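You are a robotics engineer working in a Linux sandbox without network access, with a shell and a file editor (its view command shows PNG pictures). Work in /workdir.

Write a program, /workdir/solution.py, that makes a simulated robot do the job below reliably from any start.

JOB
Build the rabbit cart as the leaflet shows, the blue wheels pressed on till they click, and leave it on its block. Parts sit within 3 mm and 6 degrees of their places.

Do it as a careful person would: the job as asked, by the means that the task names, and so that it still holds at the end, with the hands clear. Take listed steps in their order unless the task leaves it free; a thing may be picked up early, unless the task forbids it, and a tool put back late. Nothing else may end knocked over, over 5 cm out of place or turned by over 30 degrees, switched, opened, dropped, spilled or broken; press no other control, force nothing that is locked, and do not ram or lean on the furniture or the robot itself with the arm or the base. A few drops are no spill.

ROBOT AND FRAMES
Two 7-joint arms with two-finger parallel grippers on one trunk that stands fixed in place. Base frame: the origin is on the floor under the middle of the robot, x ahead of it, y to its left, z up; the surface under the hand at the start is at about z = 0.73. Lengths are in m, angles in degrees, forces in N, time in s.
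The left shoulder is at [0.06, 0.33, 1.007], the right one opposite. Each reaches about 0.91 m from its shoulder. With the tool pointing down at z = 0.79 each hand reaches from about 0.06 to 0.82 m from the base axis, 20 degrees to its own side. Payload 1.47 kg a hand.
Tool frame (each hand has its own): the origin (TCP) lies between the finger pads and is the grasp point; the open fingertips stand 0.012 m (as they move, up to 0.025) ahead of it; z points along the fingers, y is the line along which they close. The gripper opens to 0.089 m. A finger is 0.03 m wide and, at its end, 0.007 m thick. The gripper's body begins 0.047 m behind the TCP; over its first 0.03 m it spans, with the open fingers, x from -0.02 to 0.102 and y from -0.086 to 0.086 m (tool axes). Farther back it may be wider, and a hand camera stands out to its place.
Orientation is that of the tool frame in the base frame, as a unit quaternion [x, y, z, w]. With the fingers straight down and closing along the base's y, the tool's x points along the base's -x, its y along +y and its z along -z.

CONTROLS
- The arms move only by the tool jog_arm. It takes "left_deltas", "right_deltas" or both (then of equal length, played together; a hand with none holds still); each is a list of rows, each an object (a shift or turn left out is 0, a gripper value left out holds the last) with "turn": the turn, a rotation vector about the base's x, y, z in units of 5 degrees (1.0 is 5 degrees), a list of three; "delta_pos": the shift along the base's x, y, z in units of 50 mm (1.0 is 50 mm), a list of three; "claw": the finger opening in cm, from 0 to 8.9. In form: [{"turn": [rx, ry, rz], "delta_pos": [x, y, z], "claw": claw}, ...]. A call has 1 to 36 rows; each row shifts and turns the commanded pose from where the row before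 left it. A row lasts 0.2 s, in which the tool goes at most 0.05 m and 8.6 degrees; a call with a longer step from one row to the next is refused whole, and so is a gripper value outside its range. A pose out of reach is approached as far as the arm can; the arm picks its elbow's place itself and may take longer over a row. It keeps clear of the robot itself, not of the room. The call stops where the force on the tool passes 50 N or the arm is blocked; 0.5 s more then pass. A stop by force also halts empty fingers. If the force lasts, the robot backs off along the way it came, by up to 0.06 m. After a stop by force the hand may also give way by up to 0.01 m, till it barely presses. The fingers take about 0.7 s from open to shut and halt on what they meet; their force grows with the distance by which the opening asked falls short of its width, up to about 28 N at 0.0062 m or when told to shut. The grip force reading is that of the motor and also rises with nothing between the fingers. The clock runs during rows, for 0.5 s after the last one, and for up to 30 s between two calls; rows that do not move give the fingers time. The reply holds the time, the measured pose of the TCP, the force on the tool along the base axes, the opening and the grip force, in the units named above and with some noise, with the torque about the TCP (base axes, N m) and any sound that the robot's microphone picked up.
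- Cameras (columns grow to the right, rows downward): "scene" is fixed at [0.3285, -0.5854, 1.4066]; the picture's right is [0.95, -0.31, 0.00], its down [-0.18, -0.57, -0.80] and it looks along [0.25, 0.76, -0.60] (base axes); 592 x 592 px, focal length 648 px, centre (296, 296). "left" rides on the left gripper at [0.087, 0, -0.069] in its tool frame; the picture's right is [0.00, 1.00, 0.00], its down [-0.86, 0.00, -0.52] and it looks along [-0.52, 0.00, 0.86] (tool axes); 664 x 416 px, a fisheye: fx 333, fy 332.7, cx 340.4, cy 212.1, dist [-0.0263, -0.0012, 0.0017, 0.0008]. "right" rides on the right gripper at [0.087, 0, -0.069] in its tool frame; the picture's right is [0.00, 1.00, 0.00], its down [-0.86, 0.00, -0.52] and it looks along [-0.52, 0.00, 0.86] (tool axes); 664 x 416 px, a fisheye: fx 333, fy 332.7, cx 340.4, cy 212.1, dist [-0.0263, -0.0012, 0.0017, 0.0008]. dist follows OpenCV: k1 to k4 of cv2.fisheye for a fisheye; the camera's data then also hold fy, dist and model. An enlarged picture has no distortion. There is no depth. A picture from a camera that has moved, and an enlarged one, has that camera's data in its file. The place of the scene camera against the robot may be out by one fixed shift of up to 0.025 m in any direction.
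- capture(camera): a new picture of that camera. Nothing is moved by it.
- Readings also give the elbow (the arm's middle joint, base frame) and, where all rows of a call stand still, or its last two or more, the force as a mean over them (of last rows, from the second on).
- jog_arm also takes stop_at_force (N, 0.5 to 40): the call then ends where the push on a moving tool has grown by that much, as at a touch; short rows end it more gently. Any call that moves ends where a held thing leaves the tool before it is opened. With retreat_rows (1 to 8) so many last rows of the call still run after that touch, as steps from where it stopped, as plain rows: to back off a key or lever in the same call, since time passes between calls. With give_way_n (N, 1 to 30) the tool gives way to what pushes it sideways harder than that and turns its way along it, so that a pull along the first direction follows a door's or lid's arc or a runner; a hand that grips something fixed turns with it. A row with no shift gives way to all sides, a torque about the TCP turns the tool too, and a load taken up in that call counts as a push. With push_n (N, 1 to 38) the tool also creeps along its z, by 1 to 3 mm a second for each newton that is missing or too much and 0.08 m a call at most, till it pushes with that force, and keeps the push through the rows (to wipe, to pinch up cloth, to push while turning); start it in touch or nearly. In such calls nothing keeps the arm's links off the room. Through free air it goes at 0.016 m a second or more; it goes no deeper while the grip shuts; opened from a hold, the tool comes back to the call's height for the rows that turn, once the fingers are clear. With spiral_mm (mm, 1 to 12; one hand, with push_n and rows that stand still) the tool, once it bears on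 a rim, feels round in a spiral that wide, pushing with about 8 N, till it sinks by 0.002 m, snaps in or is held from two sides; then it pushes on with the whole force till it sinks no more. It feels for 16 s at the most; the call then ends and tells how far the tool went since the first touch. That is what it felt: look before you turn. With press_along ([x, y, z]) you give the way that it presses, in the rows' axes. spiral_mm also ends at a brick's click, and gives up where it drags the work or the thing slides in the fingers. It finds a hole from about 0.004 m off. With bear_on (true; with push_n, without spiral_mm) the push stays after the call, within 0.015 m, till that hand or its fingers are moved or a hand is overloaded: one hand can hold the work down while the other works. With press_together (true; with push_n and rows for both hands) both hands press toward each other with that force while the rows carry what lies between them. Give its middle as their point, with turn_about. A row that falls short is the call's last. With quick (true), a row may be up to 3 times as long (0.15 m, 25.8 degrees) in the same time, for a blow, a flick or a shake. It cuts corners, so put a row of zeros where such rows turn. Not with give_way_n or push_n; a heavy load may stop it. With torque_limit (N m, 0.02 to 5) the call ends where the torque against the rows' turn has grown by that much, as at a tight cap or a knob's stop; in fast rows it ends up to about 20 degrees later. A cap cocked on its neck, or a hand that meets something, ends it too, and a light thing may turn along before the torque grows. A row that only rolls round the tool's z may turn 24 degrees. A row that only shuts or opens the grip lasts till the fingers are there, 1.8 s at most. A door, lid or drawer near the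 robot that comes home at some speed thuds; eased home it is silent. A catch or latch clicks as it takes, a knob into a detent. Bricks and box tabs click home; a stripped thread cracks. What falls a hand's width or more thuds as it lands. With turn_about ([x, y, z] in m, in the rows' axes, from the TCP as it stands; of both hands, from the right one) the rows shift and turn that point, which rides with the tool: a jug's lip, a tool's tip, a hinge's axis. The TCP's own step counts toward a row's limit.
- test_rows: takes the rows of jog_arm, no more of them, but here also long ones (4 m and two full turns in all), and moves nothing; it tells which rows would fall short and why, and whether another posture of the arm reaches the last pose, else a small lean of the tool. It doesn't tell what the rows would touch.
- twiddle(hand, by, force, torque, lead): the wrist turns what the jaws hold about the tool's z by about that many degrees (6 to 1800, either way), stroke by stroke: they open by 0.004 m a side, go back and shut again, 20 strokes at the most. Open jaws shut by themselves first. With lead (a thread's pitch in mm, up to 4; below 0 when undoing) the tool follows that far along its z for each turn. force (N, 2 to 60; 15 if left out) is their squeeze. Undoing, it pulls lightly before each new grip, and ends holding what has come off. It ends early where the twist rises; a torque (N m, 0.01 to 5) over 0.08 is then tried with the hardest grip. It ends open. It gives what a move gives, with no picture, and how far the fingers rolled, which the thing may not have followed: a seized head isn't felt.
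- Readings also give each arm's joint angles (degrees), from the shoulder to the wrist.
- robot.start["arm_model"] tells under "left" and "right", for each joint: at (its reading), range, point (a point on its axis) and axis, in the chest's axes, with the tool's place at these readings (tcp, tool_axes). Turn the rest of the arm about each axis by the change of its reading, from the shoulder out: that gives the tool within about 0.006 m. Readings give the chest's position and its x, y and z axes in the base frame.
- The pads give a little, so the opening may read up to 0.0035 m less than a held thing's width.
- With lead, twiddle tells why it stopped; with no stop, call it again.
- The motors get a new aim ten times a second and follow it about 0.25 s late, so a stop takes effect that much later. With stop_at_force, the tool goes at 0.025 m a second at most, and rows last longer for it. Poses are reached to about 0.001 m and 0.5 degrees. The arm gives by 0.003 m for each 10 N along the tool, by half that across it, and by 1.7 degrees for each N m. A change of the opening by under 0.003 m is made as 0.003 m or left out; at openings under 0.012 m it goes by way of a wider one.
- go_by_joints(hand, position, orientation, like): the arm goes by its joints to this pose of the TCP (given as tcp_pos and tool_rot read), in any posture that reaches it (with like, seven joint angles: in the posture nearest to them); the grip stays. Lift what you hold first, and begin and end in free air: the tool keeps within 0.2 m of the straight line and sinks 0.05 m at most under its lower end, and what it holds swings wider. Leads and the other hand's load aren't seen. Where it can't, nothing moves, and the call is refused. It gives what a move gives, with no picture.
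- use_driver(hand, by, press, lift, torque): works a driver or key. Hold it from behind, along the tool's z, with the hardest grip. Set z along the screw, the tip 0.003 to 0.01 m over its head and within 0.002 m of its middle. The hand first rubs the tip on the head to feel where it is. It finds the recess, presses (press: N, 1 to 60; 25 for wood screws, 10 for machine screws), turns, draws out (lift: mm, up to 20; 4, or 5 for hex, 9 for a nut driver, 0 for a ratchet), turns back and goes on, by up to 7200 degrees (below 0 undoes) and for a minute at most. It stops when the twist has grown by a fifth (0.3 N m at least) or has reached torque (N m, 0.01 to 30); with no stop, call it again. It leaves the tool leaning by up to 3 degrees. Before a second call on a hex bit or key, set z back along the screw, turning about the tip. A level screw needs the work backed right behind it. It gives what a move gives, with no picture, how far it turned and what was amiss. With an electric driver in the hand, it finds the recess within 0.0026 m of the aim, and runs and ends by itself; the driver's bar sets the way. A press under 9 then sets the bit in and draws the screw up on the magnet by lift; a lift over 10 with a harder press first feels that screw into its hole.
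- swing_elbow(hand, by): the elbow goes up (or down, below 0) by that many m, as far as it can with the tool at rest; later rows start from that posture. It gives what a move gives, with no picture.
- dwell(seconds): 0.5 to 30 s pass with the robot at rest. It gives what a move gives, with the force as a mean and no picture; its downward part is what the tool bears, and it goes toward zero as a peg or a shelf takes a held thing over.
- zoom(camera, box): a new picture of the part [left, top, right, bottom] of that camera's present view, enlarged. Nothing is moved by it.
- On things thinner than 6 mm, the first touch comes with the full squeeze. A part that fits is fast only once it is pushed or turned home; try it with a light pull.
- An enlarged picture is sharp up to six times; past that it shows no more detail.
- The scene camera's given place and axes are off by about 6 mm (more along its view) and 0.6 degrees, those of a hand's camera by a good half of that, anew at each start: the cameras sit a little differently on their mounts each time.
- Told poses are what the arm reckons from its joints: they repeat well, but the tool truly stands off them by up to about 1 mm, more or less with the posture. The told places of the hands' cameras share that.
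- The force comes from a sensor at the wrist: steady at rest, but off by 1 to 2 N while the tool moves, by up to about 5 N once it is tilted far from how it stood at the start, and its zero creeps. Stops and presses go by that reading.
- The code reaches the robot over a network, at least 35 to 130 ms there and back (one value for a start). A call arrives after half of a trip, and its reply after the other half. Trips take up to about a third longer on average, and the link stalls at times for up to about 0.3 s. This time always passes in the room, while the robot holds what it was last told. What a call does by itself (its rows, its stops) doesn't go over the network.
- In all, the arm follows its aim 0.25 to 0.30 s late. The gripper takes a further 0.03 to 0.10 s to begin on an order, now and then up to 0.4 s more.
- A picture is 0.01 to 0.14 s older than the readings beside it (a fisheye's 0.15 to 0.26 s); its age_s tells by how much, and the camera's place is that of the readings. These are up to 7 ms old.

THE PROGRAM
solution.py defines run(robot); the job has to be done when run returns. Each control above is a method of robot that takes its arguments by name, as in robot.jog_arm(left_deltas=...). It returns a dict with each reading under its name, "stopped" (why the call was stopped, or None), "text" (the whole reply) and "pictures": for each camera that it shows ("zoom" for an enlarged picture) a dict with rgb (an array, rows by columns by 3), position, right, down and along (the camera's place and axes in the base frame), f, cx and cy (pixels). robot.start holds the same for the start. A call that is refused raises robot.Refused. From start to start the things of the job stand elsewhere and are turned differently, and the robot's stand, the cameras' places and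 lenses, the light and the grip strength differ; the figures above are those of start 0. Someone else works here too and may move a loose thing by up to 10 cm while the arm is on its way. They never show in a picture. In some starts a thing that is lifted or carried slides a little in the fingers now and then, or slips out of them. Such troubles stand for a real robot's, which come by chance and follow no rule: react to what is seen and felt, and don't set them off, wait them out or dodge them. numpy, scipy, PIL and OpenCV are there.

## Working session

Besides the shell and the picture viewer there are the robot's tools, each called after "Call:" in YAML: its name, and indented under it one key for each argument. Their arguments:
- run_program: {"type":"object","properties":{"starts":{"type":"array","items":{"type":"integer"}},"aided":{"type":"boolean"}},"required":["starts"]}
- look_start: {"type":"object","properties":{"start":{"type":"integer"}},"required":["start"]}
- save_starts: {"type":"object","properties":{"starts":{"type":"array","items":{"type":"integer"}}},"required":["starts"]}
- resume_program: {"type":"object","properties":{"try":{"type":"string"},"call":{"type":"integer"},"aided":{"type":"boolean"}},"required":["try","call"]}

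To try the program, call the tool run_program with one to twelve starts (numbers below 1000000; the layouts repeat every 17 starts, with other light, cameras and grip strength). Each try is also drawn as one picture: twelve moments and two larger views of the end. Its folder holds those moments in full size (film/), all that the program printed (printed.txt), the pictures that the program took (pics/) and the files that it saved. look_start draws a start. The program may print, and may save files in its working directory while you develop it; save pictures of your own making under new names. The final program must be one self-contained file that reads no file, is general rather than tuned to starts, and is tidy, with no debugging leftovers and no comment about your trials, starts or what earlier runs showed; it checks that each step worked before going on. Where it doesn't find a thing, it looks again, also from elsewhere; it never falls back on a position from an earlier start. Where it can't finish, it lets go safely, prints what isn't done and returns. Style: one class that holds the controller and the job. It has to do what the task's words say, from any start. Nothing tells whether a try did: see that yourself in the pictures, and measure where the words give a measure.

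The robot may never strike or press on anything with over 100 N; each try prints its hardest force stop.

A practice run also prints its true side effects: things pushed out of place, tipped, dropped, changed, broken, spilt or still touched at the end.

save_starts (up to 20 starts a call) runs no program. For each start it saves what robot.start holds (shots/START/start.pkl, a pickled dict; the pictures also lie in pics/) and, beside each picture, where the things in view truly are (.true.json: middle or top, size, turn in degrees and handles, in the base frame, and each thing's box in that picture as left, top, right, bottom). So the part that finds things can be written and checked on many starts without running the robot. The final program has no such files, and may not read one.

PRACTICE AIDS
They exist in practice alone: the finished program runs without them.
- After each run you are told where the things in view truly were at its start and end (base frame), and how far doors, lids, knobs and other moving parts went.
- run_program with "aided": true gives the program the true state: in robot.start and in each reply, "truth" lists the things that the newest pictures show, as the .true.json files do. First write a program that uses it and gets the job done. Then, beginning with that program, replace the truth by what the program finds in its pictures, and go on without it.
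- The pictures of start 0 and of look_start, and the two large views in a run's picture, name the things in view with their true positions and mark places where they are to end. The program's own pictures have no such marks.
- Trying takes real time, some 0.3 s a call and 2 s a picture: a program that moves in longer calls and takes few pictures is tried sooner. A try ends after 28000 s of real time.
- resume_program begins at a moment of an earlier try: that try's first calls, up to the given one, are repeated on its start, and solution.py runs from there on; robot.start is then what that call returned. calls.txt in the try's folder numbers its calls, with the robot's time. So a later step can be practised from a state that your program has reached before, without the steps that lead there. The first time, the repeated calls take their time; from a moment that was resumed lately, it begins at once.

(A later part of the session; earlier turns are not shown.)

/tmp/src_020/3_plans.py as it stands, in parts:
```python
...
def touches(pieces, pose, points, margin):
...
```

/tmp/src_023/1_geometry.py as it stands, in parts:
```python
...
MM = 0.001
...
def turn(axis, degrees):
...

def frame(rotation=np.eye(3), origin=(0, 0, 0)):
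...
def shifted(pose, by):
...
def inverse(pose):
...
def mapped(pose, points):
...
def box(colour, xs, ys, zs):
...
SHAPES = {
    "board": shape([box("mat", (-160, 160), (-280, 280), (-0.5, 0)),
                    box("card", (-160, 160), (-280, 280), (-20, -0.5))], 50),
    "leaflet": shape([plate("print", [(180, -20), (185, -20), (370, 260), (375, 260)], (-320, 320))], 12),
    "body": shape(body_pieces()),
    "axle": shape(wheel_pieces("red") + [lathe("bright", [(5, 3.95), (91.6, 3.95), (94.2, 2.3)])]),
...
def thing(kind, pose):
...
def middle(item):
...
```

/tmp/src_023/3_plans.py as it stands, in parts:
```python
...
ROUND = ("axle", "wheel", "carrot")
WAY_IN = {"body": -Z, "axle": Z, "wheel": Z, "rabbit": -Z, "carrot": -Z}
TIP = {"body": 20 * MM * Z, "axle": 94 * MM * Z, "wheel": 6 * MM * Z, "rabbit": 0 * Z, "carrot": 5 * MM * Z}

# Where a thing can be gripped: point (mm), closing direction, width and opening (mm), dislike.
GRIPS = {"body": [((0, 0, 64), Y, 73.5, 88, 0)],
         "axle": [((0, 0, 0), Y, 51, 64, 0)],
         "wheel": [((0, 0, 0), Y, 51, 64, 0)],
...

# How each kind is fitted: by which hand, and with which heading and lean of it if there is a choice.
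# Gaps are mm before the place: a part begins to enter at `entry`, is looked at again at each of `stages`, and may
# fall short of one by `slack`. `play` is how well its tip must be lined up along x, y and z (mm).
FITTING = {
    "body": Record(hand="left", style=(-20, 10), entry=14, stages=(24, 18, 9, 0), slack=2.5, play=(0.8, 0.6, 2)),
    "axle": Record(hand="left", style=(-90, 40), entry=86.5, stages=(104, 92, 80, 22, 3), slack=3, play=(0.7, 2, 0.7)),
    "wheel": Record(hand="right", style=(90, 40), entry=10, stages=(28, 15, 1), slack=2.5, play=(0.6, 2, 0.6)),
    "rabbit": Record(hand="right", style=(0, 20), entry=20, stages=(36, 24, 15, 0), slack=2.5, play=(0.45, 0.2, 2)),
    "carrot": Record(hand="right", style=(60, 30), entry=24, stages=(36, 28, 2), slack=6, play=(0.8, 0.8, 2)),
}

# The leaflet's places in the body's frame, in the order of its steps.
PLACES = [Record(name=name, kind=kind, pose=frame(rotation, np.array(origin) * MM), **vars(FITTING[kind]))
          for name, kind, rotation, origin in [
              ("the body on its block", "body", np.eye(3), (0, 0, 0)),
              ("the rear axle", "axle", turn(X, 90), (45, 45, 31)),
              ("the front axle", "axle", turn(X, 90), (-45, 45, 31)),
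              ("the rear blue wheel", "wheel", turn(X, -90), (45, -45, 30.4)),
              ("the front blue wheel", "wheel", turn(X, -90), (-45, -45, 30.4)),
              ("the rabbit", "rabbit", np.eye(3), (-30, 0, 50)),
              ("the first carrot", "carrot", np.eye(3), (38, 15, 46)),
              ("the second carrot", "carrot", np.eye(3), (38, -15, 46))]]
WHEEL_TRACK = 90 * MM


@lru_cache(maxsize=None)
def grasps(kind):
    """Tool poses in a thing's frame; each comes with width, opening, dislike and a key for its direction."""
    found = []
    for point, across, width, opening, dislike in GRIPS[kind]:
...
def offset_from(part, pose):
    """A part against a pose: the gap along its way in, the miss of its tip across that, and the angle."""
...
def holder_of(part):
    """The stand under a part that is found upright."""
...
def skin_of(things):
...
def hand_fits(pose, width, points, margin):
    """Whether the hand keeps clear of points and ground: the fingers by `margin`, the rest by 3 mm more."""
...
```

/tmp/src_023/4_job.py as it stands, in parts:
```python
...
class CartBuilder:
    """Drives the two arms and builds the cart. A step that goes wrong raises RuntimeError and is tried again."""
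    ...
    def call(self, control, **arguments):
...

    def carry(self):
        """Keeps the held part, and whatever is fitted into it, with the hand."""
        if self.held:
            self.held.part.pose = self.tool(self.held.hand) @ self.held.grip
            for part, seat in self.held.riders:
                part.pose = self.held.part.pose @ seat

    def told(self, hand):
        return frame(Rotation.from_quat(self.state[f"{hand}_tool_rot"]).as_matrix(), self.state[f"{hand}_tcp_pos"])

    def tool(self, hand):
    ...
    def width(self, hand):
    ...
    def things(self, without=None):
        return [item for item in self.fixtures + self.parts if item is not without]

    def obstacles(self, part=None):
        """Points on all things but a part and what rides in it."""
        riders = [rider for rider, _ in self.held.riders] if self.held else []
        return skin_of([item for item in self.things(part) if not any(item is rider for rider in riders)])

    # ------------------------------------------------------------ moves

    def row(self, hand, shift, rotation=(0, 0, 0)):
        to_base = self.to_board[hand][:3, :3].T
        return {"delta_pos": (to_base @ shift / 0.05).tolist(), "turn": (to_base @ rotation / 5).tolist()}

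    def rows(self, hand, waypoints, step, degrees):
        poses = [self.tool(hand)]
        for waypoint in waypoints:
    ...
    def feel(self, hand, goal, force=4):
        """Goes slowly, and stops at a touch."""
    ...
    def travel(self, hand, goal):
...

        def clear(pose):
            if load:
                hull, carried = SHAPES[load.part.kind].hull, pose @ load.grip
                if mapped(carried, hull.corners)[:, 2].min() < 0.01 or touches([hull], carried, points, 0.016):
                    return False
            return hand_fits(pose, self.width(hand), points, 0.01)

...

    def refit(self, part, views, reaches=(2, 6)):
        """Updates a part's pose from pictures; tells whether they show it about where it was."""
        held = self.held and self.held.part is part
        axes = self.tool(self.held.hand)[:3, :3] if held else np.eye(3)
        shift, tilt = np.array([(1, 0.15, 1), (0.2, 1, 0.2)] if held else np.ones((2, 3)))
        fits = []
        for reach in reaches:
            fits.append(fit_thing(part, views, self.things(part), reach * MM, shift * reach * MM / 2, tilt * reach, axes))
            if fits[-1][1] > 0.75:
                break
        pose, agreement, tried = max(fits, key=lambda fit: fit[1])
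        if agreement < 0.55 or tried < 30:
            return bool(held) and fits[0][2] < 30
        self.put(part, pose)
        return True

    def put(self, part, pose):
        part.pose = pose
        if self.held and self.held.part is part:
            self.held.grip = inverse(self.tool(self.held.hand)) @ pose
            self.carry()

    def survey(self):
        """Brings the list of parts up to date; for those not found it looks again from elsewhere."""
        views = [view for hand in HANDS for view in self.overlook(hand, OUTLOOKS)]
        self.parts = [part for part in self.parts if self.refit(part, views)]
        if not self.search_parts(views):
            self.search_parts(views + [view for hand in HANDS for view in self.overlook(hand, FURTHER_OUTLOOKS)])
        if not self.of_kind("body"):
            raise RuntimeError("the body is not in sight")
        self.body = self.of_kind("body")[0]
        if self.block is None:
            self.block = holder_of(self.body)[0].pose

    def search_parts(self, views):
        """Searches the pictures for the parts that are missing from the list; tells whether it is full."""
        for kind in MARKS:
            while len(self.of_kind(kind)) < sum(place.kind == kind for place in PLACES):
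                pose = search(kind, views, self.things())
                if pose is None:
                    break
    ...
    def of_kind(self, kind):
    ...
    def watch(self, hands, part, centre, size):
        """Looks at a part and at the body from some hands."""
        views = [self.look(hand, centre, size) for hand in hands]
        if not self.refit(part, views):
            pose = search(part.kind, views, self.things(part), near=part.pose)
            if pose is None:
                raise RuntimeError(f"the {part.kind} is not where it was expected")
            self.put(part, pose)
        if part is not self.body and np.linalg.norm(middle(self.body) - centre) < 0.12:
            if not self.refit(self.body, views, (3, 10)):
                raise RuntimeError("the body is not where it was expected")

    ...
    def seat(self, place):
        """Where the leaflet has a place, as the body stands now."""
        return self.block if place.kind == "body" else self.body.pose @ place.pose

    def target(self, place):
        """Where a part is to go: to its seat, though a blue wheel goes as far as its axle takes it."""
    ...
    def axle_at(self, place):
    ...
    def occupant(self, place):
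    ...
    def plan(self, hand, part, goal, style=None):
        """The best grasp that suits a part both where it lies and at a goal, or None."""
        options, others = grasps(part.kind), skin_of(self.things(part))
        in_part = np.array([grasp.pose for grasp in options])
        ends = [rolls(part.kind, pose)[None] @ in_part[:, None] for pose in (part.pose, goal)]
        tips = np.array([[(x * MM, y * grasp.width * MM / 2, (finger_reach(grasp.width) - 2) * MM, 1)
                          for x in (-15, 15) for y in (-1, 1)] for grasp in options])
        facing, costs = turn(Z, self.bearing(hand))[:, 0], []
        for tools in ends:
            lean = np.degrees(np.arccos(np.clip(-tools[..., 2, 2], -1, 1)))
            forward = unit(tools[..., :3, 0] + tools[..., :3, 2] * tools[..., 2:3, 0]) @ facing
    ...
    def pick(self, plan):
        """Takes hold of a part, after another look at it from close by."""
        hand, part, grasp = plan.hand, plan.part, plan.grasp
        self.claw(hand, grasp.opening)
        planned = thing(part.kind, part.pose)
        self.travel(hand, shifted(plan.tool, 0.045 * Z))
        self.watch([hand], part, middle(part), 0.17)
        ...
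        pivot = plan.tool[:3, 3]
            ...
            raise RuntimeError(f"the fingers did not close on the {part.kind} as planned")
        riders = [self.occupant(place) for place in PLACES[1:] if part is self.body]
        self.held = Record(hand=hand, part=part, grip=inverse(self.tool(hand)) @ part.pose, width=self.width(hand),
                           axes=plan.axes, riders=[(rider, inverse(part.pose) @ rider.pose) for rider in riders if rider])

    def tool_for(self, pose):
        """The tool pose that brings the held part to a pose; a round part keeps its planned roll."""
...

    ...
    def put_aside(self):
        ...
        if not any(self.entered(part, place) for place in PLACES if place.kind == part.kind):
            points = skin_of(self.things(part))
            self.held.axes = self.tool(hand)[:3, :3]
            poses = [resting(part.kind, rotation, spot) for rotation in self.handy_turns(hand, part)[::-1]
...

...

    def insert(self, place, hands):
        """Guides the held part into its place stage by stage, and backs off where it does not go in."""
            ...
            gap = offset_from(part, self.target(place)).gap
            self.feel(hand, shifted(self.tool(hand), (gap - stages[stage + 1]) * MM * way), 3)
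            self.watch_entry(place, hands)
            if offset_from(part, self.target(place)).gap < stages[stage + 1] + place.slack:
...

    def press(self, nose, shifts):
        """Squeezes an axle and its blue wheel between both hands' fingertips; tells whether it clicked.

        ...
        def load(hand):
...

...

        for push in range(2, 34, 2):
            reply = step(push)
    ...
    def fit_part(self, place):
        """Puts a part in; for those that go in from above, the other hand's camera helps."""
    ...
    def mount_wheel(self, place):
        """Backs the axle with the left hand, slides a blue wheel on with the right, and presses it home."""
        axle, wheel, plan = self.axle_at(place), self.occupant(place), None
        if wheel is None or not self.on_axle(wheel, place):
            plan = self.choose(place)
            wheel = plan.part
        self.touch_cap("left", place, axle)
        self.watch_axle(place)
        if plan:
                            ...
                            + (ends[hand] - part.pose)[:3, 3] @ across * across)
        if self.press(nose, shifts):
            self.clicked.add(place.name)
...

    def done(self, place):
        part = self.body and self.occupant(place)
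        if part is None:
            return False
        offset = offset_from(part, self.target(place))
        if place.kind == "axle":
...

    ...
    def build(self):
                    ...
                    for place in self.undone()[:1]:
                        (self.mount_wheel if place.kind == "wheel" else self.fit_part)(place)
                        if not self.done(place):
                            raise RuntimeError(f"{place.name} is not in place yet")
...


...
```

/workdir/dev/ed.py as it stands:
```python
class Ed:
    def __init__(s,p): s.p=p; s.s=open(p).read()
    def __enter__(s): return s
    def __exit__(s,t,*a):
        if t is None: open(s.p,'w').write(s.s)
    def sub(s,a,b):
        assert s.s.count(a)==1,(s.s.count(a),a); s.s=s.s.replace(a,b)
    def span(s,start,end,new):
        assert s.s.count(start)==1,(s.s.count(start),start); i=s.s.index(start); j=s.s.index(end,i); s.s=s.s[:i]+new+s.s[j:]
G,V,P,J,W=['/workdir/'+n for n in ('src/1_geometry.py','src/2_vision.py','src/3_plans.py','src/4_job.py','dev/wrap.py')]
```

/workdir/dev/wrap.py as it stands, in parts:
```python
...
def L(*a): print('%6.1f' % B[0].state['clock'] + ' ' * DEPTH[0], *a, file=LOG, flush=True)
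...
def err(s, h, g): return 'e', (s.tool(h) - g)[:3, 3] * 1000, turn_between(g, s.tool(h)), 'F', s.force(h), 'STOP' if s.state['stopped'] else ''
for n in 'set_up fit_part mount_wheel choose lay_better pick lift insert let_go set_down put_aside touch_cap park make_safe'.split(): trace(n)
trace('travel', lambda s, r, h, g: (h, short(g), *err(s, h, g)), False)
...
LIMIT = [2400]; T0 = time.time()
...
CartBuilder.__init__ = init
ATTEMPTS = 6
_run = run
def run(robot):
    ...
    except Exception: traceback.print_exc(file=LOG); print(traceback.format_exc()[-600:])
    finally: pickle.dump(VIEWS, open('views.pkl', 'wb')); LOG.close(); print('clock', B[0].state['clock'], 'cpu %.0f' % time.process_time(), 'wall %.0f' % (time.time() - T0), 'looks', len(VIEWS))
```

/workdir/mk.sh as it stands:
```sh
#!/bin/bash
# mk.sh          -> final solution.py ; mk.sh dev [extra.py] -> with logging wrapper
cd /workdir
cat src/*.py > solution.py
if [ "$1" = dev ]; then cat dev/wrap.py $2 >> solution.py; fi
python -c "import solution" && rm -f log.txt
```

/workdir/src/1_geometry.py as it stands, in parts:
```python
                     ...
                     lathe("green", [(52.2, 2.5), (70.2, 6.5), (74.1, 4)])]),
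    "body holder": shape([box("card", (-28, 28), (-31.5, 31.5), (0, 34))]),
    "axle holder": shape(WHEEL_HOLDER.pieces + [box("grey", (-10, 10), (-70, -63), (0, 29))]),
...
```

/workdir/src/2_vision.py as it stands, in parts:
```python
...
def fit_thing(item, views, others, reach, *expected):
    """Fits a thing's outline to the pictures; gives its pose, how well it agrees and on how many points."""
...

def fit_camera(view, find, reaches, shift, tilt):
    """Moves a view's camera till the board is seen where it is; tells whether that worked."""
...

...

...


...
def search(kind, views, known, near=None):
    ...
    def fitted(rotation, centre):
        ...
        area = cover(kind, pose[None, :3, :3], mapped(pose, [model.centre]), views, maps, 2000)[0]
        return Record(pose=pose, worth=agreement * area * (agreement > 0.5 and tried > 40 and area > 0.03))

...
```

View /workdir/pics/m1.png

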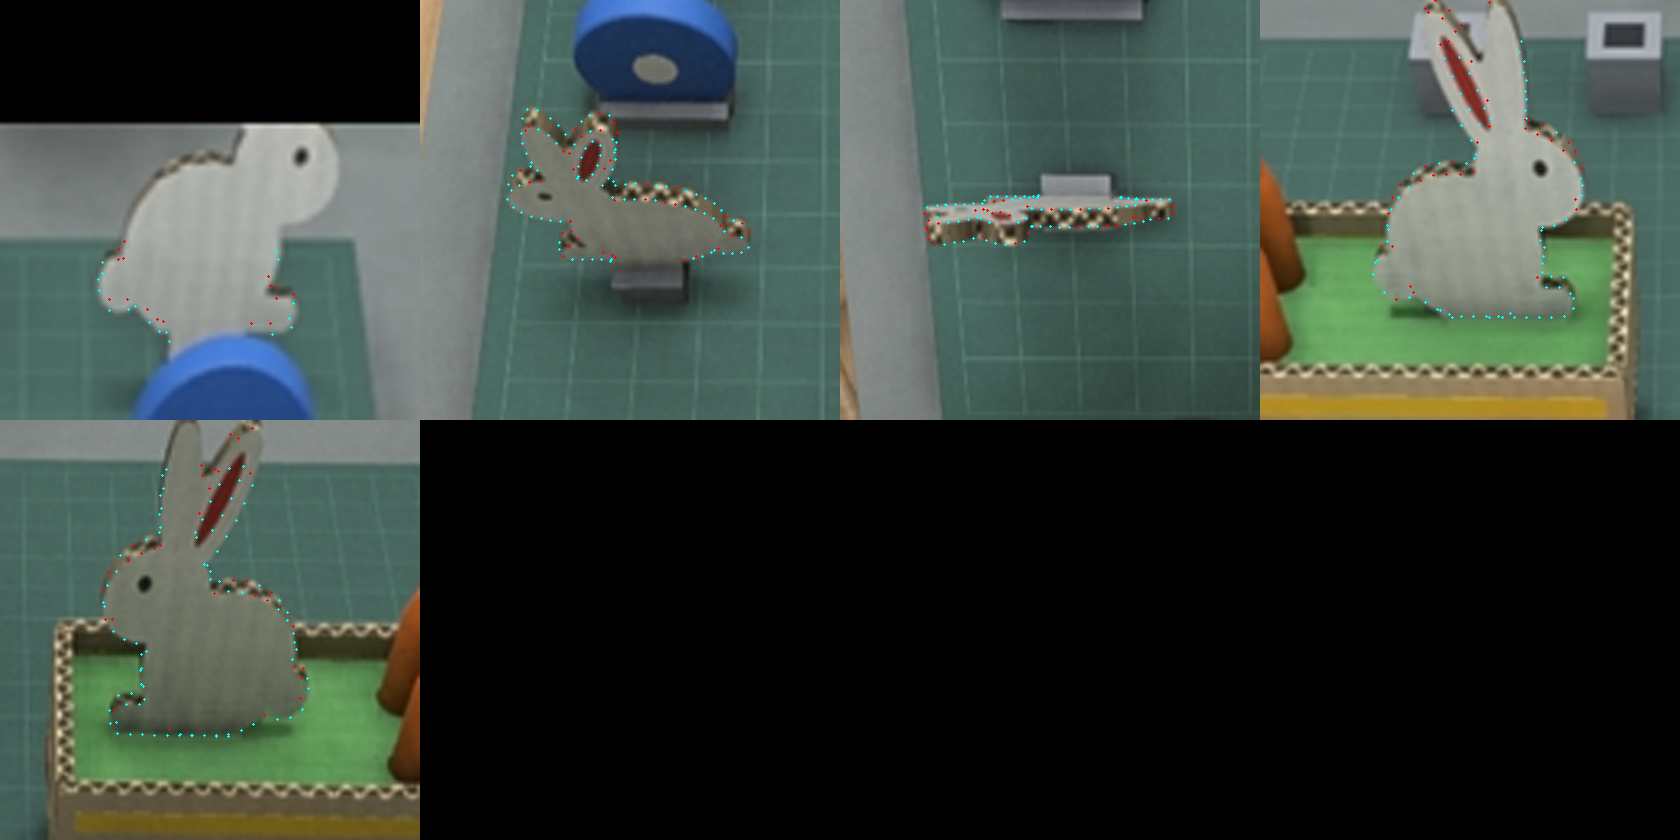

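```bash
cd /workdir && cat > /tmp/e.py <<'E'
exec(open('/workdir/dev/ed.py').read())
with Ed(G) as e:
    e.sub('''box("card", (-28, 28), (-31.5, 31.5), (0, 34))]),''','''box("card", (-28, 28), (-32, 32), (20, 34)), box("card", (-28, 28), (-37, 37), (0, 20))]),''')
with Ed(V) as e:
    e.sub('''def fit_camera(''','''def convincing(kind):
    """The share of a thing's outline that agrees in a true fit, at the least; the rabbit's rim is corrugated."""
    return 0.48 if kind == "rabbit" else 0.55


def fit_camera(''')
    e.sub('''        return Record(pose=pose, worth=agreement * area * (agreement > 0.5 and tried > 40 and area > 0.03))''',
          '''        credible = agreement > convincing(kind) - 0.04 and tried > 40 and area > 0.03
        return Record(pose=pose, worth=agreement * area * credible)''')
with Ed(P) as e:
    e.sub('''GRIPS = {"body": [((0, 0, 64), Y, 73.5, 88, 0)],
         "axle":''','''GRIPS = {"axle":''')
    e.span('# How each kind is fitted','WHEEL_TRACK =','''# How each kind is fitted: by which hand, and with which heading and lean of it if there is a choice.
# Gaps are mm before the place: a part begins to enter at `entry`, is looked at again at each of `stages`, and may
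# fall short of one by `slack`. `play` is how well its tip must be lined up along x, y and z, and `sag` how far it
# can slide down in the fingers and still be held (all in mm).
FITTING = {
    "axle": Record(hand="left", style=(-90, 40), entry=86.5, stages=(104, 92, 80, 22, 3), slack=3,
                   play=(0.7, 2, 0.7), sag=10),
    "wheel": Record(hand="right", style=(90, 40), entry=10, stages=(28, 15, 1), slack=2.5,
                    play=(0.6, 2, 0.6), sag=5),
    "rabbit": Record(hand="right", style=(0, 20), entry=20, stages=(52, 24, 0), slack=2,
                     play=(0.5, 0.3, 2), sag=38),
    "carrot": Record(hand="right", style=(60, 30), entry=24, stages=(40, 28, 2), slack=6,
                     play=(0.8, 0.8, 2), sag=10),
    "body": Record(),
}

# The leaflet's places in the body's frame, in the order of its steps.
PLACES = [Record(name=name, kind=kind, pose=frame(rotation, np.array(origin) * MM), **vars(FITTING[kind]))
          for name, kind, rotation, origin in [
              ("the rear axle", "axle", turn(X, 90), (45, 45, 31)),
              ("the front axle", "axle", turn(X, 90), (-45, 45, 31)),
              ("the rear blue wheel", "wheel", turn(X, -90), (45, -45, 30.4)),
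              ("the front blue wheel", "wheel", turn(X, -90), (-45, -45, 30.4)),
              ("the cart in the middle of its block", "body", np.eye(3), (0, 0, 0)),
              ("the rabbit", "rabbit", np.eye(3), (-30, 0, 50)),
              ("the first carrot", "carrot", np.eye(3), (38, 15, 46)),
              ("the second carrot", "carrot", np.eye(3), (38, -15, 46))]]
FRONT_WHEEL = PLACES[3]
''')
    e.sub('WAY_IN = {"body": -Z, "axle"','WAY_IN = {"axle"')
    e.sub('TIP = {"body": 20 * MM * Z, "axle"','TIP = {"axle"')
with Ed(J) as e:
    e.span('    def carry(self):','    def told(','''    def carry(self):
        if self.held:
            self.held.part.pose = self.tool(self.held.hand) @ self.held.grip

''')
    e.span('    def obstacles(self','    # ------------------------------------------------------------ moves','''    def obstacles(self, without=None):
        return skin_of(self.things(without))

''')
    e.span('''        def clear(pose):
            if load:''','''            return hand_fits(pose, self.width(hand), points, 0.01)''','''        def clear(pose):
            for sag in np.linspace(0, FITTING[load.part.kind].sag * MM, 3) if load else ():
                hull, carried = SHAPES[load.part.kind].hull, shifted(pose @ load.grip, -sag * Z)
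                if mapped(carried, hull.corners)[:, 2].min() < 5 * MM or touches([hull], carried, points, 0.012):
                    return False
''')
    e.span('    def refit(self','    def put(self','''    def refit(self, part, views, reaches=(2, 6), hidden_will_do=False):
        """Updates a part's pose from pictures; tells whether they show it about where it was."""
        held = self.holds(part)
        axes = self.tool(self.held.hand)[:3, :3] if held else np.eye(3)
        shift, tilt = np.array([(1, 0.15, 1), (0.2, 1, 0.2)] if held else np.ones((2, 3)))
        fits = []
        for reach in reaches:
            expected = shift * reach * MM / 2, tilt * reach, axes
            fits.append(fit_thing(part, views, self.things(part), reach * MM, *expected))
            if fits[-1][1] > convincing(part.kind) + 0.2:
                break
        pose, agreement, tried = max(fits, key=lambda fit: fit[1])
        if agreement < convincing(part.kind) or tried < 30:
            return hidden_will_do and fits[0][2] < 30
        self.put(part, pose)
        return True

    def holds(self, part):
        return self.held is not None and self.held.part is part

''')
    e.sub('''        if self.held and self.held.part is part:
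            self.held.grip =''','''        if self.holds(part):
            self.held.grip =''')
    e.sub('''            self.block = holder_of(self.body)[0].pose
''','''            self.block = holder_of(self.body)[0].pose
        if (abs(self.body_shift()) > (15, 3, 3)).any():
            raise RuntimeError("the body has come off its block")

    def body_shift(self):
        """How far the body stands from the middle of its block, in mm."""
        return mapped(inverse(self.block), self.body.pose[:3, 3]) / MM
''')
    e.sub('''        if not self.refit(part, views):
            pose = search''','''        if not self.refit(part, views, hidden_will_do=self.holds(part)):
            pose = search''')
    e.sub('''        if part is not self.body and np.linalg.norm(middle(self.body) - centre) < 0.12:
            if not self.refit(self.body, views, (3, 10)):''','''        if np.linalg.norm(middle(self.body) - centre) < 0.12:
            if not self.refit(self.body, views, (3, 10), hidden_will_do=True):''')
    e.sub('''        return self.block if place.kind == "body" else self.body.pose @ place.pose''','''        return self.body.pose @ place.pose''')
    e.sub('grasps(part.kind), skin_of(self.things(part))','grasps(part.kind), self.obstacles(part)')
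    e.sub('''            points = skin_of(self.things(part))
''','''            points = self.obstacles(part)
''')
    e.span('        riders = [self.occupant','    def tool_for','''        self.held = Record(hand=hand, part=part, grip=inverse(self.tool(hand)) @ part.pose, width=self.width(hand),
                           axes=plan.axes)

''')
    e.sub('''            self.feel(hand, shifted(self.tool(hand), (gap - stages[stage + 1]) * MM * way), 3)
''','''            free = self.feel(hand, shifted(self.tool(hand), (gap - stages[stage + 1]) * MM * way), 3)
            if part.kind == "rabbit" and not free:
                self.feel_for_slot(place)
''')
    e.sub('''    def insert(self, place, hands):''','''    def feel_for_slot(self, place):
        """Lets the rabbit's tab, which has little play, circle on the deck under a light push till it sinks."""
        hand = self.held.hand
        if offset_from(self.held.part, self.target(place)).gap > place.slack:
            self.call("jog_arm", **{f"{hand}_deltas": [{}, {}]}, push_n=4, spiral_mm=3, press_along=[0, 0, -1])

    def insert(self, place, hands):''')
    e.sub('def press(self, nose, shifts):','def press(self, nose, shifts, most):')
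    e.sub('for push in range(2, 34, 2):','for push in range(2, most + 1, 2):')
    e.sub('''        """Backs the axle with the left hand, slides a blue wheel on with the right, and presses it home."""
        axle, wheel, plan = self.axle_at(place), self.occupant(place), None
''','''        """Backs the axle with the left hand, slides a blue wheel on with the right, and presses it home.

        A wheel that is home already is only held lightly. Either way the cart ends in the middle of its block.
        """
        axle, wheel, plan = self.axle_at(place), self.occupant(place), None
        most = 4 if self.done(place) else 32
''')
    e.sub('self.press(nose, shifts):','self.press(nose, shifts, most):')
    e.sub('''        part = self.body and self.occupant(place)
        if part is None:
            return False
''','''        if self.block is None:
            return False
        if place.kind == "body":
            return (abs(self.body_shift()) < (2, 3, 3)).all()
        part = self.occupant(place)
        if part is None:
            return False
''')
    e.sub('''                        (self.mount_wheel if place.kind == "wheel" else self.fit_part)(place)
''','''                        if place.kind in ("wheel", "body"):
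                            self.mount_wheel(place if place.kind == "wheel" else FRONT_WHEEL)
                        else:
                            self.fit_part(place)
''')
E
python /tmp/e.py && grep -n "riders\|\"body\"" src/3_plans.py src/4_job.py | cut -c1-150; grep -n "DROP\|drop" dev/e1[1-4].py | head -5; grep -E "slipped" runs/02*/log.txt | cut -c1-120 | head
```

```text
src/3_plans.py:32:    "body": Record(),
src/3_plans.py:42:              ("the cart in the middle of its block", "body", np.eye(3), (0, 0, 0)),
src/4_job.py:303:        if not self.of_kind("body"):
src/4_job.py:305:        self.body = self.of_kind("body")[0]
src/4_job.py:716:        if place.kind == "body":
src/4_job.py:755:                        if place.kind in ("wheel", "body"):
runs/022_start10/log.txt: 677.2    !! travel the carrot slipped out of the fingers
runs/022_start10/log.txt: 677.2   !! insert the carrot slipped out of the fingers
runs/022_start10/log.txt: 677.2  !! fit_part the carrot slipped out of the fingers
runs/023_start16/log.txt: 354.9     !! travel the rabbit slipped out of the fingers
runs/023_start16/log.txt: 354.9    !! set_down the rabbit slipped out of the fingers
runs/023_start16/log.txt: 354.9   !! put_aside the rabbit slipped out of the fingers
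```

```bash
cd /workdir && python - <<'E'
exec(open('/workdir/dev/ed.py').read())
with Ed(W) as e:
    e.sub("for n in 'set_up fit_part","for n in 'set_up feel_for_slot fit_part")
    e.sub("ATTEMPTS = 6\n",'''STATES = []
def snap(name):
    f = getattr(CartBuilder, name)
    def g(self, *a):
        d = {k: v for k, v in vars(self).items() if k not in ('robot', 'state', 'fixtures', 'parts', 'body', 'held')}
        d.update(fixtures=[(t.kind, t.pose) for t in self.fixtures], parts=[(t.kind, t.pose) for t in self.parts], state={k: v for k, v in self.state.items() if k not in ('pictures', 'truth')})
        STATES.append((name, self.state['clock'], copy.deepcopy(d))); pickle.dump(STATES, open('states.pkl', 'wb'))
        return f(self, *a)
    setattr(CartBuilder, name, g)
for n in ('survey', 'fit_part', 'mount_wheel'): snap(n)
def restore(run_name, clock):
    d = min(pickle.load(open('/workdir/runs/%s/states.pkl' % run_name, 'rb')), key=lambda s: abs(s[1] - clock))[2]
    def init(self, robot):
        vars(self).update(d); self.robot = robot; self.held = None; B[0] = self; self.state.update(robot.start)
        self.fixtures = [thing(*t) for t in d['fixtures']]; self.parts = [thing(*t) for t in d['parts']]; self.body = (self.of_kind('body') + [None])[0]
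    CartBuilder.__init__ = init; CartBuilder.set_up = lambda self: None
ATTEMPTS = 6
''')
    e.sub("'looks', len(VIEWS))","'looks', len(VIEWS), 'MB', __import__('resource').getrusage(0).ru_maxrss // 1024)")
E
cat > dev/drop.py <<'E'
# ---- simulated drops
DROPS = {}; ARM = [None]; SEEN = Counter(); KINDS = [('axle', 'wheel', 'rabbit', 'carrot')]
_insert = CartBuilder.insert
def insert(self, place, hands):
    if not DROPS:
        rng = np.random.default_rng(int(self.robot.start.get('pictures', {}).get('left', {'rgb': np.zeros(1)})['rgb'].sum()))
        for k in KINDS[0]: DROPS[k] = (0 if k == 'rabbit' else int(rng.integers(2)), rng.random())
        L('DROPS', DROPS)
    nth, share = DROPS.get(place.kind, (-1, 0))
    ARM[0] = [share, 0] if SEEN[place.kind] == nth else None
    SEEN[place.kind] += 1
    try: return _insert(self, place, hands)
    finally: ARM[0] = None
CartBuilder.insert = insert
_rows = CartBuilder.rows
def rows(self, hand, waypoints, step, degrees):
    r = _rows(self, hand, waypoints, step, degrees)
    if ARM[0] and self.held and self.held.hand == hand and step < .1:
        share, n = ARM[0]; ARM[0][1] += 1
        if n == (0 if share < .15 else 1):
            k = len(r) - 1 if n == 0 else int((share - .15) / .85 * len(r))
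            r += [{}, {}, {}]; r[k] = dict(r[k], claw=(self.held.width + 7) / 10); r[k + 3] = dict(r[k + 3], claw=0)
            L('DROP', self.held.part.kind, k, len(r)); ARM[0] = None
    return r
CartBuilder.rows = rows
FAILS = Counter()
def guard(name):
    f = getattr(CartBuilder, name)
    def g(self, place):
        FAILS[place.name] += 1
        return f(self, place)
    setattr(CartBuilder, name, g)
guard('fit_part'); guard('mount_wheel')
_undone = CartBuilder.undone
def undone(self):
    u = _undone(self); skip = [p for p in u if FAILS[p.name] >= 4 or p.kind not in KINDS[0] + ('body',)]
    return [p for p in u if not any(p is q for q in skip) and not (p.kind in ('wheel', 'body') and any(q.kind in ('axle', 'wheel') for q in skip))]
CartBuilder.undone = undone
ATTEMPTS = 14; LIMIT[0] = 4500
E
./mk.sh dev dev/drop.py
```

```text
(no output)
```

Call:
run_program:
  starts: [11,16,19,3,7,13]

```text
start 11: the program ran to its end; ended at 924 s after 585 calls; force stops 0; side effects: none; picture: runs/033_start11/film.png
truly, at the start (base frame, m): red wheel axle middle [0.41, 0.155, 0.775], turned 90.0 degrees; wooden carrot middle [0.5, -0.29, 0.787], turned -90.0 degrees; red wheel axle middle [0.41, 0.01, 0.775], turned 90.0 degrees; wooden carrot middle [0.575, -0.29, 0.787], turned -90.0 degrees; rabbit driver middle [0.411, -0.245, 0.796], turned -90.0 degrees; blue wheel middle [0.41, -0.111, 0.775], turned -64.0 degrees; blue wheel middle [0.41, -0.176, 0.775], turned -64.0 degrees; cart body middle [0.56, -0.05, 0.798], turned -90.0 degrees; cart board middle [0.515, -0.05, 0.757], turned -90.0 degrees
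truly, at the end (base frame, m): red wheel axle middle [0.516, -0.048, 0.78], turned 180.0 degrees; wooden carrot middle [0.6, -0.065, 0.833], turned -75.0 degrees; red wheel axle middle [0.607, -0.048, 0.78], turned -170.0 degrees; wooden carrot middle [0.6, -0.034, 0.833], turned -90.0 degrees; rabbit driver middle [0.533, -0.05, 0.846], turned -90.0 degrees; blue wheel middle [0.607, -0.094, 0.78], turned 180.0 degrees; blue wheel middle [0.516, -0.094, 0.78], turned 180.0 degrees; cart body middle [0.562, -0.05, 0.798], turned -90.0 degrees; cart board middle [0.515, -0.05, 0.757], turned -90.0 degrees
Mishap: the axle slipped out of the fingers.
Mishap: the wheel slipped out of the fingers.
Mishap: the rabbit slipped out of the fingers.
Mishap: the wheel lies where it cannot be gripped.
Mishap: the wheel lies where it cannot be gripped.
Mishap: the carrot slipped out of the fingers.
The rabbit cart is built.
clock 923.7 cpu 247 wall 1486 looks 154 MB 593

start 16: the program ran to its end; ended at 274 s after 132 calls; force stops 0; side effects: none; picture: runs/033_start16/film.png
truly, at the start (base frame, m): red wheel axle middle [0.46, 0.255, 0.775], turned 90.0 degrees; wooden carrot middle [0.55, -0.19, 0.787], turned -90.0 degrees; red wheel axle middle [0.46, 0.11, 0.775], turned 90.0 degrees; wooden carrot middle [0.625, -0.19, 0.787], turned -90.0 degrees; rabbit driver middle [0.461, -0.145, 0.796], turned -90.0 degrees; blue wheel middle [0.46, -0.011, 0.775], turned -64.0 degrees; blue wheel middle [0.46, -0.076, 0.775], turned -64.0 degrees; cart body middle [0.61, 0.05, 0.798], turned -90.0 degrees; cart board middle [0.565, 0.05, 0.757], turned -90.0 degrees
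truly, at the end (base frame, m): red wheel axle middle [0.655, 0.054, 0.781], turned -90.0 degrees; wooden carrot middle [0.55, -0.19, 0.787], turned -90.0 degrees; red wheel axle middle [0.563, 0.086, 0.765], turned -81.0 degrees; wooden carrot middle [0.625, -0.19, 0.787], turned -90.0 degrees; rabbit driver middle [0.461, -0.145, 0.796], turned -90.0 degrees; blue wheel middle [0.46, -0.011, 0.775], turned -64.0 degrees; blue wheel middle [0.46, -0.076, 0.775], turned -64.0 degrees; cart body middle [0.61, 0.05, 0.798], turned -90.0 degrees; cart board middle [0.565, 0.05, 0.757], turned -90.0 degrees
Mishap: the axle slipped out of the fingers.
Mishap: the axle lies where it cannot be gripped.
Mishap: the axle lies where it cannot be gripped.
Mishap: the axle lies where it cannot be gripped.
Mishap: the axle lies where it cannot be gripped.
Not done: the rabbit, the first carrot, the second carrot.
clock 274.0 cpu 134 wall 459 looks 32 MB 263

start 19: the program ran to its end; ended at 1004 s after 915 calls; force stops 0; side effects: none; picture: runs/033_start19/film.png
truly, at the start (base frame, m): red wheel axle middle [0.61, 0.205, 0.775], turned 90.0 degrees; wooden carrot middle [0.7, -0.24, 0.787], turned -90.0 degrees; red wheel axle middle [0.61, 0.06, 0.775], turned 90.0 degrees; wooden carrot middle [0.775, -0.24, 0.787], turned -90.0 degrees; rabbit driver middle [0.611, -0.195, 0.796], turned -90.0 degrees; blue wheel middle [0.61, -0.061, 0.775], turned -64.0 degrees; blue wheel middle [0.61, -0.126, 0.775], turned -64.0 degrees; cart body middle [0.76, 0.0, 0.798], turned -90.0 degrees; cart board middle [0.715, 0.0, 0.757], turned -90.0 degrees
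truly, at the end (base frame, m): red wheel axle middle [0.714, 0.002, 0.78], turned -180.0 degrees; wooden carrot middle [0.755, -0.079, 0.759], turned 32.0 degrees; red wheel axle middle [0.804, 0.0, 0.78], turned 0.0 degrees; wooden carrot middle [0.797, 0.015, 0.833], turned -100.0 degrees; rabbit driver middle [0.734, -0.14, 0.752], turned 30.0 degrees; blue wheel middle [0.805, -0.046, 0.78], turned 0.0 degrees; blue wheel middle [0.714, -0.044, 0.78], turned 180.0 degrees; cart body middle [0.759, 0.0, 0.798], turned -90.0 degrees; cart board middle [0.715, 0.0, 0.757], turned -90.0 degrees
Mishap: the axle slipped out of the fingers.
Mishap: the wheel slipped out of the fingers.
Mishap: the rabbit slipped out of the fingers.
Mishap: the fingers did not close on the rabbit as planned.
Mishap: the rabbit slipped out of the fingers.
Mishap: the rabbit lies where it cannot be gripped.
Mishap: the carrot slipped out of the fingers.
Mishap: the carrot lies where it cannot be gripped.
Mishap: the carrot lies where it cannot be gripped.
Mishap: the carrot lies where it cannot be gripped.
The rabbit cart is built.
clock 1004.4 cpu 178 wall 1705 looks 113 MB 320

start 3: the program ran to its end; ended at 683 s after 548 calls; force stops 0; side effects: none; picture: runs/033_start3/film.png
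truly, at the start (base frame, m): red wheel axle middle [0.56, 0.255, 0.775], turned 90.0 degrees; wooden carrot middle [0.65, -0.19, 0.787], turned -90.0 degrees; red wheel axle middle [0.56, 0.11, 0.775], turned 90.0 degrees; wooden carrot middle [0.725, -0.19, 0.787], turned -90.0 degrees; rabbit driver middle [0.561, -0.145, 0.796], turned -90.0 degrees; blue wheel middle [0.56, -0.011, 0.775], turned -64.0 degrees; blue wheel middle [0.56, -0.076, 0.775], turned -64.0 degrees
truly, at the end (base frame, m): red wheel axle middle [0.687, 0.054, 0.791], turned -164.0 degrees; wooden carrot middle [0.779, 0.035, 0.826], turned -90.0 degrees; red wheel axle middle [0.69, 0.221, 0.765], turned -149.0 degrees; wooden carrot middle [0.779, 0.065, 0.826], turned -120.0 degrees; rabbit driver middle [0.715, 0.049, 0.852], turned -91.0 degrees; blue wheel middle [0.56, -0.011, 0.775], turned -64.0 degrees; blue wheel middle [0.56, -0.076, 0.775], turned -64.0 degrees; cart body middle [0.734, 0.05, 0.8], turned -90.0 degrees; cart board middle [0.665, 0.05, 0.757], turned -90.0 degrees
Mishap: the axle slipped out of the fingers.
Mishap: the body is not where it was expected.
Mishap: the axle has slid too far in the fingers.
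Mishap: the axle has slid too far in the fingers.
Mishap: the carrot slipped out of the fingers.
The rabbit cart is built.
clock 682.9 cpu 156 wall 1110 looks 96 MB 313

start 7: the program ran to its end; ended at 1122 s after 832 calls; force stops 0; side effects: none; picture: runs/033_start7/film.png
truly, at the start (base frame, m): red wheel axle middle [0.51, 0.155, 0.775], turned 90.0 degrees; wooden carrot middle [0.6, -0.29, 0.787], turned -90.0 degrees; red wheel axle middle [0.51, 0.01, 0.775], turned 90.0 degrees; wooden carrot middle [0.675, -0.29, 0.787], turned -90.0 degrees; rabbit driver middle [0.511, -0.245, 0.796], turned -90.0 degrees; blue wheel middle [0.51, -0.111, 0.775], turned -64.0 degrees; blue wheel middle [0.51, -0.176, 0.775], turned -64.0 degrees
truly, at the end (base frame, m): red wheel axle middle [0.617, -0.044, 0.781], turned -90.0 degrees; wooden carrot middle [0.7, -0.064, 0.833], turned 119.0 degrees; red wheel axle middle [0.707, -0.049, 0.781], turned -90.0 degrees; wooden carrot middle [0.699, -0.035, 0.833], turned -100.0 degrees; rabbit driver middle [0.632, -0.05, 0.846], turned -90.0 degrees; blue wheel middle [0.676, -0.105, 0.776], turned 177.0 degrees; blue wheel middle [0.616, -0.19, 0.776], turned 0.0 degrees; cart body middle [0.662, -0.05, 0.798], turned -90.0 degrees; cart board middle [0.615, -0.05, 0.757], turned -90.0 degrees
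Mishap: the axle slipped out of the fingers.
Mishap: the wheel slipped out of the fingers.
Mishap: the wheel lies where it cannot be gripped.
Mishap: the wheel lies where it cannot be gripped.
Mishap: the wheel lies where it cannot be gripped.
Mishap: the rabbit slipped out of the fingers.
Mishap: the carrot slipped out of the fingers.
The rabbit cart is built.
clock 1121.9 cpu 250 wall 1661 looks 133 MB 321

start 13: the program ran to its end; ended at 781 s after 523 calls; force stops 0; side effects: none; picture: runs/033_start13/film.png
truly, at the start (base frame, m): red wheel axle middle [0.46, 0.205, 0.775], turned 90.0 degrees; wooden carrot middle [0.55, -0.24, 0.787], turned -90.0 degrees; red wheel axle middle [0.46, 0.06, 0.775], turned 90.0 degrees; wooden carrot middle [0.625, -0.24, 0.787], turned -90.0 degrees; rabbit driver middle [0.461, -0.195, 0.796], turned -90.0 degrees; blue wheel middle [0.46, -0.061, 0.775], turned -64.0 degrees; blue wheel middle [0.46, -0.126, 0.775], turned -64.0 degrees; cart body middle [0.61, 0.0, 0.798], turned -90.0 degrees; cart board middle [0.565, 0.0, 0.757], turned -90.0 degrees
truly, at the end (base frame, m): red wheel axle middle [0.654, 0.002, 0.78], turned -170.0 degrees; wooden carrot middle [0.648, 0.016, 0.833], turned -90.0 degrees; red wheel axle middle [0.564, 0.001, 0.78], turned -180.0 degrees; wooden carrot middle [0.647, -0.015, 0.833], turned -80.0 degrees; rabbit driver middle [0.515, -0.056, 0.752], turned -138.0 degrees; blue wheel middle [0.653, -0.044, 0.78], turned 179.0 degrees; blue wheel middle [0.564, -0.045, 0.78], turned -180.0 degrees; cart body middle [0.609, 0.0, 0.798], turned -90.0 degrees; cart board middle [0.565, 0.0, 0.757], turned -90.0 degrees
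Mishap: the axle slipped out of the fingers.
Mishap: the axle has moved.
Mishap: the wheel slipped out of the fingers.
Mishap: the rabbit slipped out of the fingers.
Mishap: the rabbit lies where it cannot be gripped.
Mishap: the rabbit lies where it cannot be gripped.
Mishap: the rabbit lies where it cannot be gripped.
Mishap: the carrot slipped out of the fingers.
The rabbit cart is built.
clock 781.5 cpu 155 wall 1165 looks 110 MB 314
```

```bash
cd /workdir && cat > dev/ev.sh <<'E'
#!/bin/bash
# events of a run
grep -E "search|^ *[0-9.]+ {1,2}!!|HEARD|[0-9] fit_part|[0-9] mount_wheel|lay_better|DROP |feel_for_slot|=plan|set_down" /workdir/runs/$1/log.txt | tail -n +${2:-9} | sed -E 's/ +/ /g; s/\[ /[/g; s/plan (axle|wheel|rabbit|carrot) plan/plan/; s/ [0-9.]+s$//' | cut -c1-150 | awk '{k=$0; sub(/^ *[0-9.]+ /,"",k)} k!=p{print} {p=k}'
E
for s in 16 3 13; do echo == $s; dev/ev.sh 033_start$s | awk '!/carrot/' | head -42; done
```

```text
== 16
 46.2 fit_part the rear axle
 46.2 =plan axle (51, 1, 310) cost 1.0 pad [9.5 0. 17.7] tool [-104.7 122.9 33. ] (h-90 l-40,0) -> (h-90 l-40,0)
 46.2 =plan axle (51, 1, 310) cost 1.0 pad [9.5 0. 17.7] tool [-104.8 267.8 32.8] (h-90 l-40,0) -> (h-90 l-40,0)
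 97.4 DROP axle 4 12
 101.1 !! fit_part the axle slipped out of the fingers
 121.4 search axle axle [29.7 65.2 26.5] z[-41.6 -36.9 -13.8] x
 121.4 fit_part the rear axle
 121.4 =plan axle (51, 1, 310) cost 1.0 pad [9.5 0. 17.7] tool [-104.9 267.8 32.8] (h-90 l-40,0) -> (h-90 l-40,-0)
 121.4 =plan axle None
 166.2 fit_part the front axle
 166.2 =plan axle None
 166.2 lay_better axle left
 166.2 =plan axle None
 166.2 !! fit_part the axle lies where it cannot be gripped
 208.6 fit_part the front axle
 208.6 =plan axle None
 208.6 lay_better axle left
 208.6 =plan axle None
 208.6 !! fit_part the axle lies where it cannot be gripped
 240.6 fit_part the front axle
 240.6 =plan axle None
 240.6 lay_better axle left
 240.6 =plan axle None
 240.6 !! fit_part the axle lies where it cannot be gripped
 274.0 fit_part the front axle
 274.0 =plan axle None
 274.0 lay_better axle left
 274.0 =plan axle None
 274.0 !! fit_part the axle lies where it cannot be gripped
== 3
 56.3 fit_part the rear axle
 56.3 =plan axle (51, 1, 310) cost 1.0 pad [9.5 0. 17.7] tool [-104.7 122.8 33.1] (h-90 l-40,0) -> (h-90 l-40,0)
 56.3 =plan axle (51, 1, 310) cost 1.0 pad [9.5 0. 17.7] tool [-104.8 267.7 33.1] (h-90 l-40,0) -> (h-90 l-40,0)
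 100.5 DROP axle 4 12
 104.2 !! fit_part the axle slipped out of the fingers
 124.7 search axle axle [35.7 76.6 26.6] z[-39.9 -38.7 -14. ] x
 124.7 fit_part the rear axle
 124.7 =plan axle None
 124.7 =plan axle (51, 1, 300) cost 3.7 pad [9.5 0. 17.7] tool [44.5 87.7 40.8] (h-140 l-18,5) -> (h-90 l-30,0)
 170.4 !! fit_part the body is not where it was expected
 170.4 set_down [40.4 224. 26.1](h147 l-89,1)
 201.7 search body body [57.8 -0.3 2.4] z[10.5 0. 56.3] x[56.3 -0. -10.5]
 201.7 search axle axle [14.5 212.4 26.4] z[15.3 -53.4 -14.2] x
 201.7 fit_part the rear axle
 201.7 =plan axle (51, 1, 300) cost 2.0 pad [9.5 0. 17.7] tool [-104.9 266.1 36.1] (h-90 l-30,0) -> (h-93 l-30,-9)
 201.7 =plan axle (51, 1, 300) cost 2.1 pad [9.5 0. 17.7] tool [10.7 225.8 40.8] (h-74 l-15,-4) -> (h-93 l-30,-9)
 271.3 !! fit_part the axle has slid too far in the fingers
 271.3 set_down [-20. 142.6 26.8](h0 l-75,-0)
 307.3 fit_part the rear axle
 307.3 =plan axle (51, 1, 300) cost 2.1 pad [9.5 0. 17.7] tool [-15.4 157.2 40.5] (h-92 l-16,1) -> (h-94 l-30,-9)
 307.3 =plan axle (51, 1, 300) cost 2.1 pad [9.5 0. 17.7] tool [10.6 225.8 40.9] (h-74 l-15,-4) -> (h-94 l-30,-9)
 358.4 !! fit_part the axle has slid too far in the fingers
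 358.4 set_down [-20. 142.6 26.8](h0 l-75,-0)
 393.9 fit_part the front axle
 393.9 =plan axle (51, 1, 310) cost 1.2 pad [9.5 0. 17.7] tool [-15.9 159.3 38. ] (h-92 l-26,1) -> (h-91 l-40,1)
 393.9 =plan axle (51, 1, 310) cost 1.2 pad [9.5 0. 17.7] tool [10. 228. 38.2] (h-74 l-25,-7) -> (h-91 l-40,1)
 454.5 fit_part the rabbit
 457.5 =plan rabbit (5, -1, 210) cost 0.2 pad [-25. 0. 54.2] tool [-110.3 -194.8 59.2] (h-0 l0,-30) -> (h-1 l-0,-19)
 475.4 DROP rabbit 3 7
 484.9 search rabbit near rabbit [44.3 1.4 88.7] z[11.3 -0.1 56.2] x[56.2 -0.7 -11.3]
== 13
 46.2 fit_part the rear axle
 46.2 =plan axle (51, 1, 310) cost 1.0 pad [9.5 0. 17.7] tool [-104.8 122.9 33.1] (h-90 l-40,0) -> (h-90 l-40,0)
 46.2 =plan axle (51, 1, 310) cost 1.0 pad [9.5 0. 17.7] tool [-104.9 267.8 32.8] (h-90 l-40,0) -> (h-90 l-40,0)
 92.2 DROP axle 6 12
 96.6 !! fit_part the axle slipped out of the fingers
 116.1 search axle axle [26.3 163.5 6. ] z[-0.1 -0. 57.3] x
 116.1 fit_part the rear axle
 116.1 =plan axle (51, 1, 310) cost 1.0 pad [9.5 0. 17.7] tool [-104.9 267.8 32.8] (h-90 l-40,0) -> (h-90 l-40,0)
 116.1 =plan axle None
 164.9 fit_part the front axle
 164.9 =plan axle None
 164.9 lay_better axle left
 164.9 =plan axle (51, 1, 240) cost 7.0 pad [-12. 0. 19.2] tool [31.6 172.7 26. ] (h-120 l-52,30) -> (h-90 l44,0)
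 176.3 !! lay_better the axle has moved
 176.3 !! fit_part the axle has moved
 196.9 fit_part the front axle
 196.9 =plan axle None
 196.9 lay_better axle left
 196.9 =plan axle (51, 1, 240) cost 7.0 pad [-12. 0. 19.2] tool [43.1 165. 25.9] (h-120 l-52,30) -> (h-90 l44,0)
 218.7 set_down [40. 242.6 26.8](h0 l-75,-0)
 239.6 =plan axle (51, 1, 310) cost 1.1 pad [9.5 0. 17.7] tool [41.7 258.9 38.3] (h-91 l-26,0) -> (h-90 l-40,0)
 272.0 mount_wheel the rear blue wheel
 272.0 =plan wheel (51, 1, 300) cost 1.8 pad [9.5 0. 17.7] tool [-104.9 -77.8 36.2] (h90 l29,-0) -> (h90 l30,0)
 272.0 =plan wheel (51, 1, 290) cost 2.5 pad [9.5 0. 17.7] tool [-105. -140.7 39.1] (h89 l19,-0) -> (h90 l20,0)
 344.0 HEARD snap
 356.4 mount_wheel the front blue wheel
 356.4 =plan wheel (51, 1, 290) cost 2.5 pad [9.5 0. 17.7] tool [-105. -140.7 39.1] (h89 l19,-0) -> (h90 l20,-0)
 382.9 DROP wheel 4 8
 386.3 !! mount_wheel the wheel slipped out of the fingers
 411.5 search wheel wheel [1.1 -82.6 26.1] z[12.5 55.9 0. ] x
 411.5 mount_wheel the front blue wheel
 411.5 =plan wheel (51, 1, 310) cost 1.1 pad [9.5 0. 17.7] tool [-2.9 -100.8 33.5] (h77 l39,-9) -> (h90 l40,-0)
 479.2 HEARD snap
 491.5 fit_part the rabbit
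 494.7 =plan rabbit (5, -1, 200) cost 0.1 pad [-17.7 0. 57.5] tool [-107.9 -194.8 59.9] (h-0 l0,-20) -> (h-0 l-0,-20)
 517.6 DROP rabbit 7 15
 521.8 !! fit_part the rabbit slipped out of the fingers
 552.4 search rabbit rabbit [-51.8 -102.4 2.5] z[1. 57.3 0.4] x[57.3 -1. -0. ]
 552.4 fit_part the rabbit
 563.6 =plan rabbit None
 563.6 lay_better rabbit right
 563.6 =plan rabbit None
```

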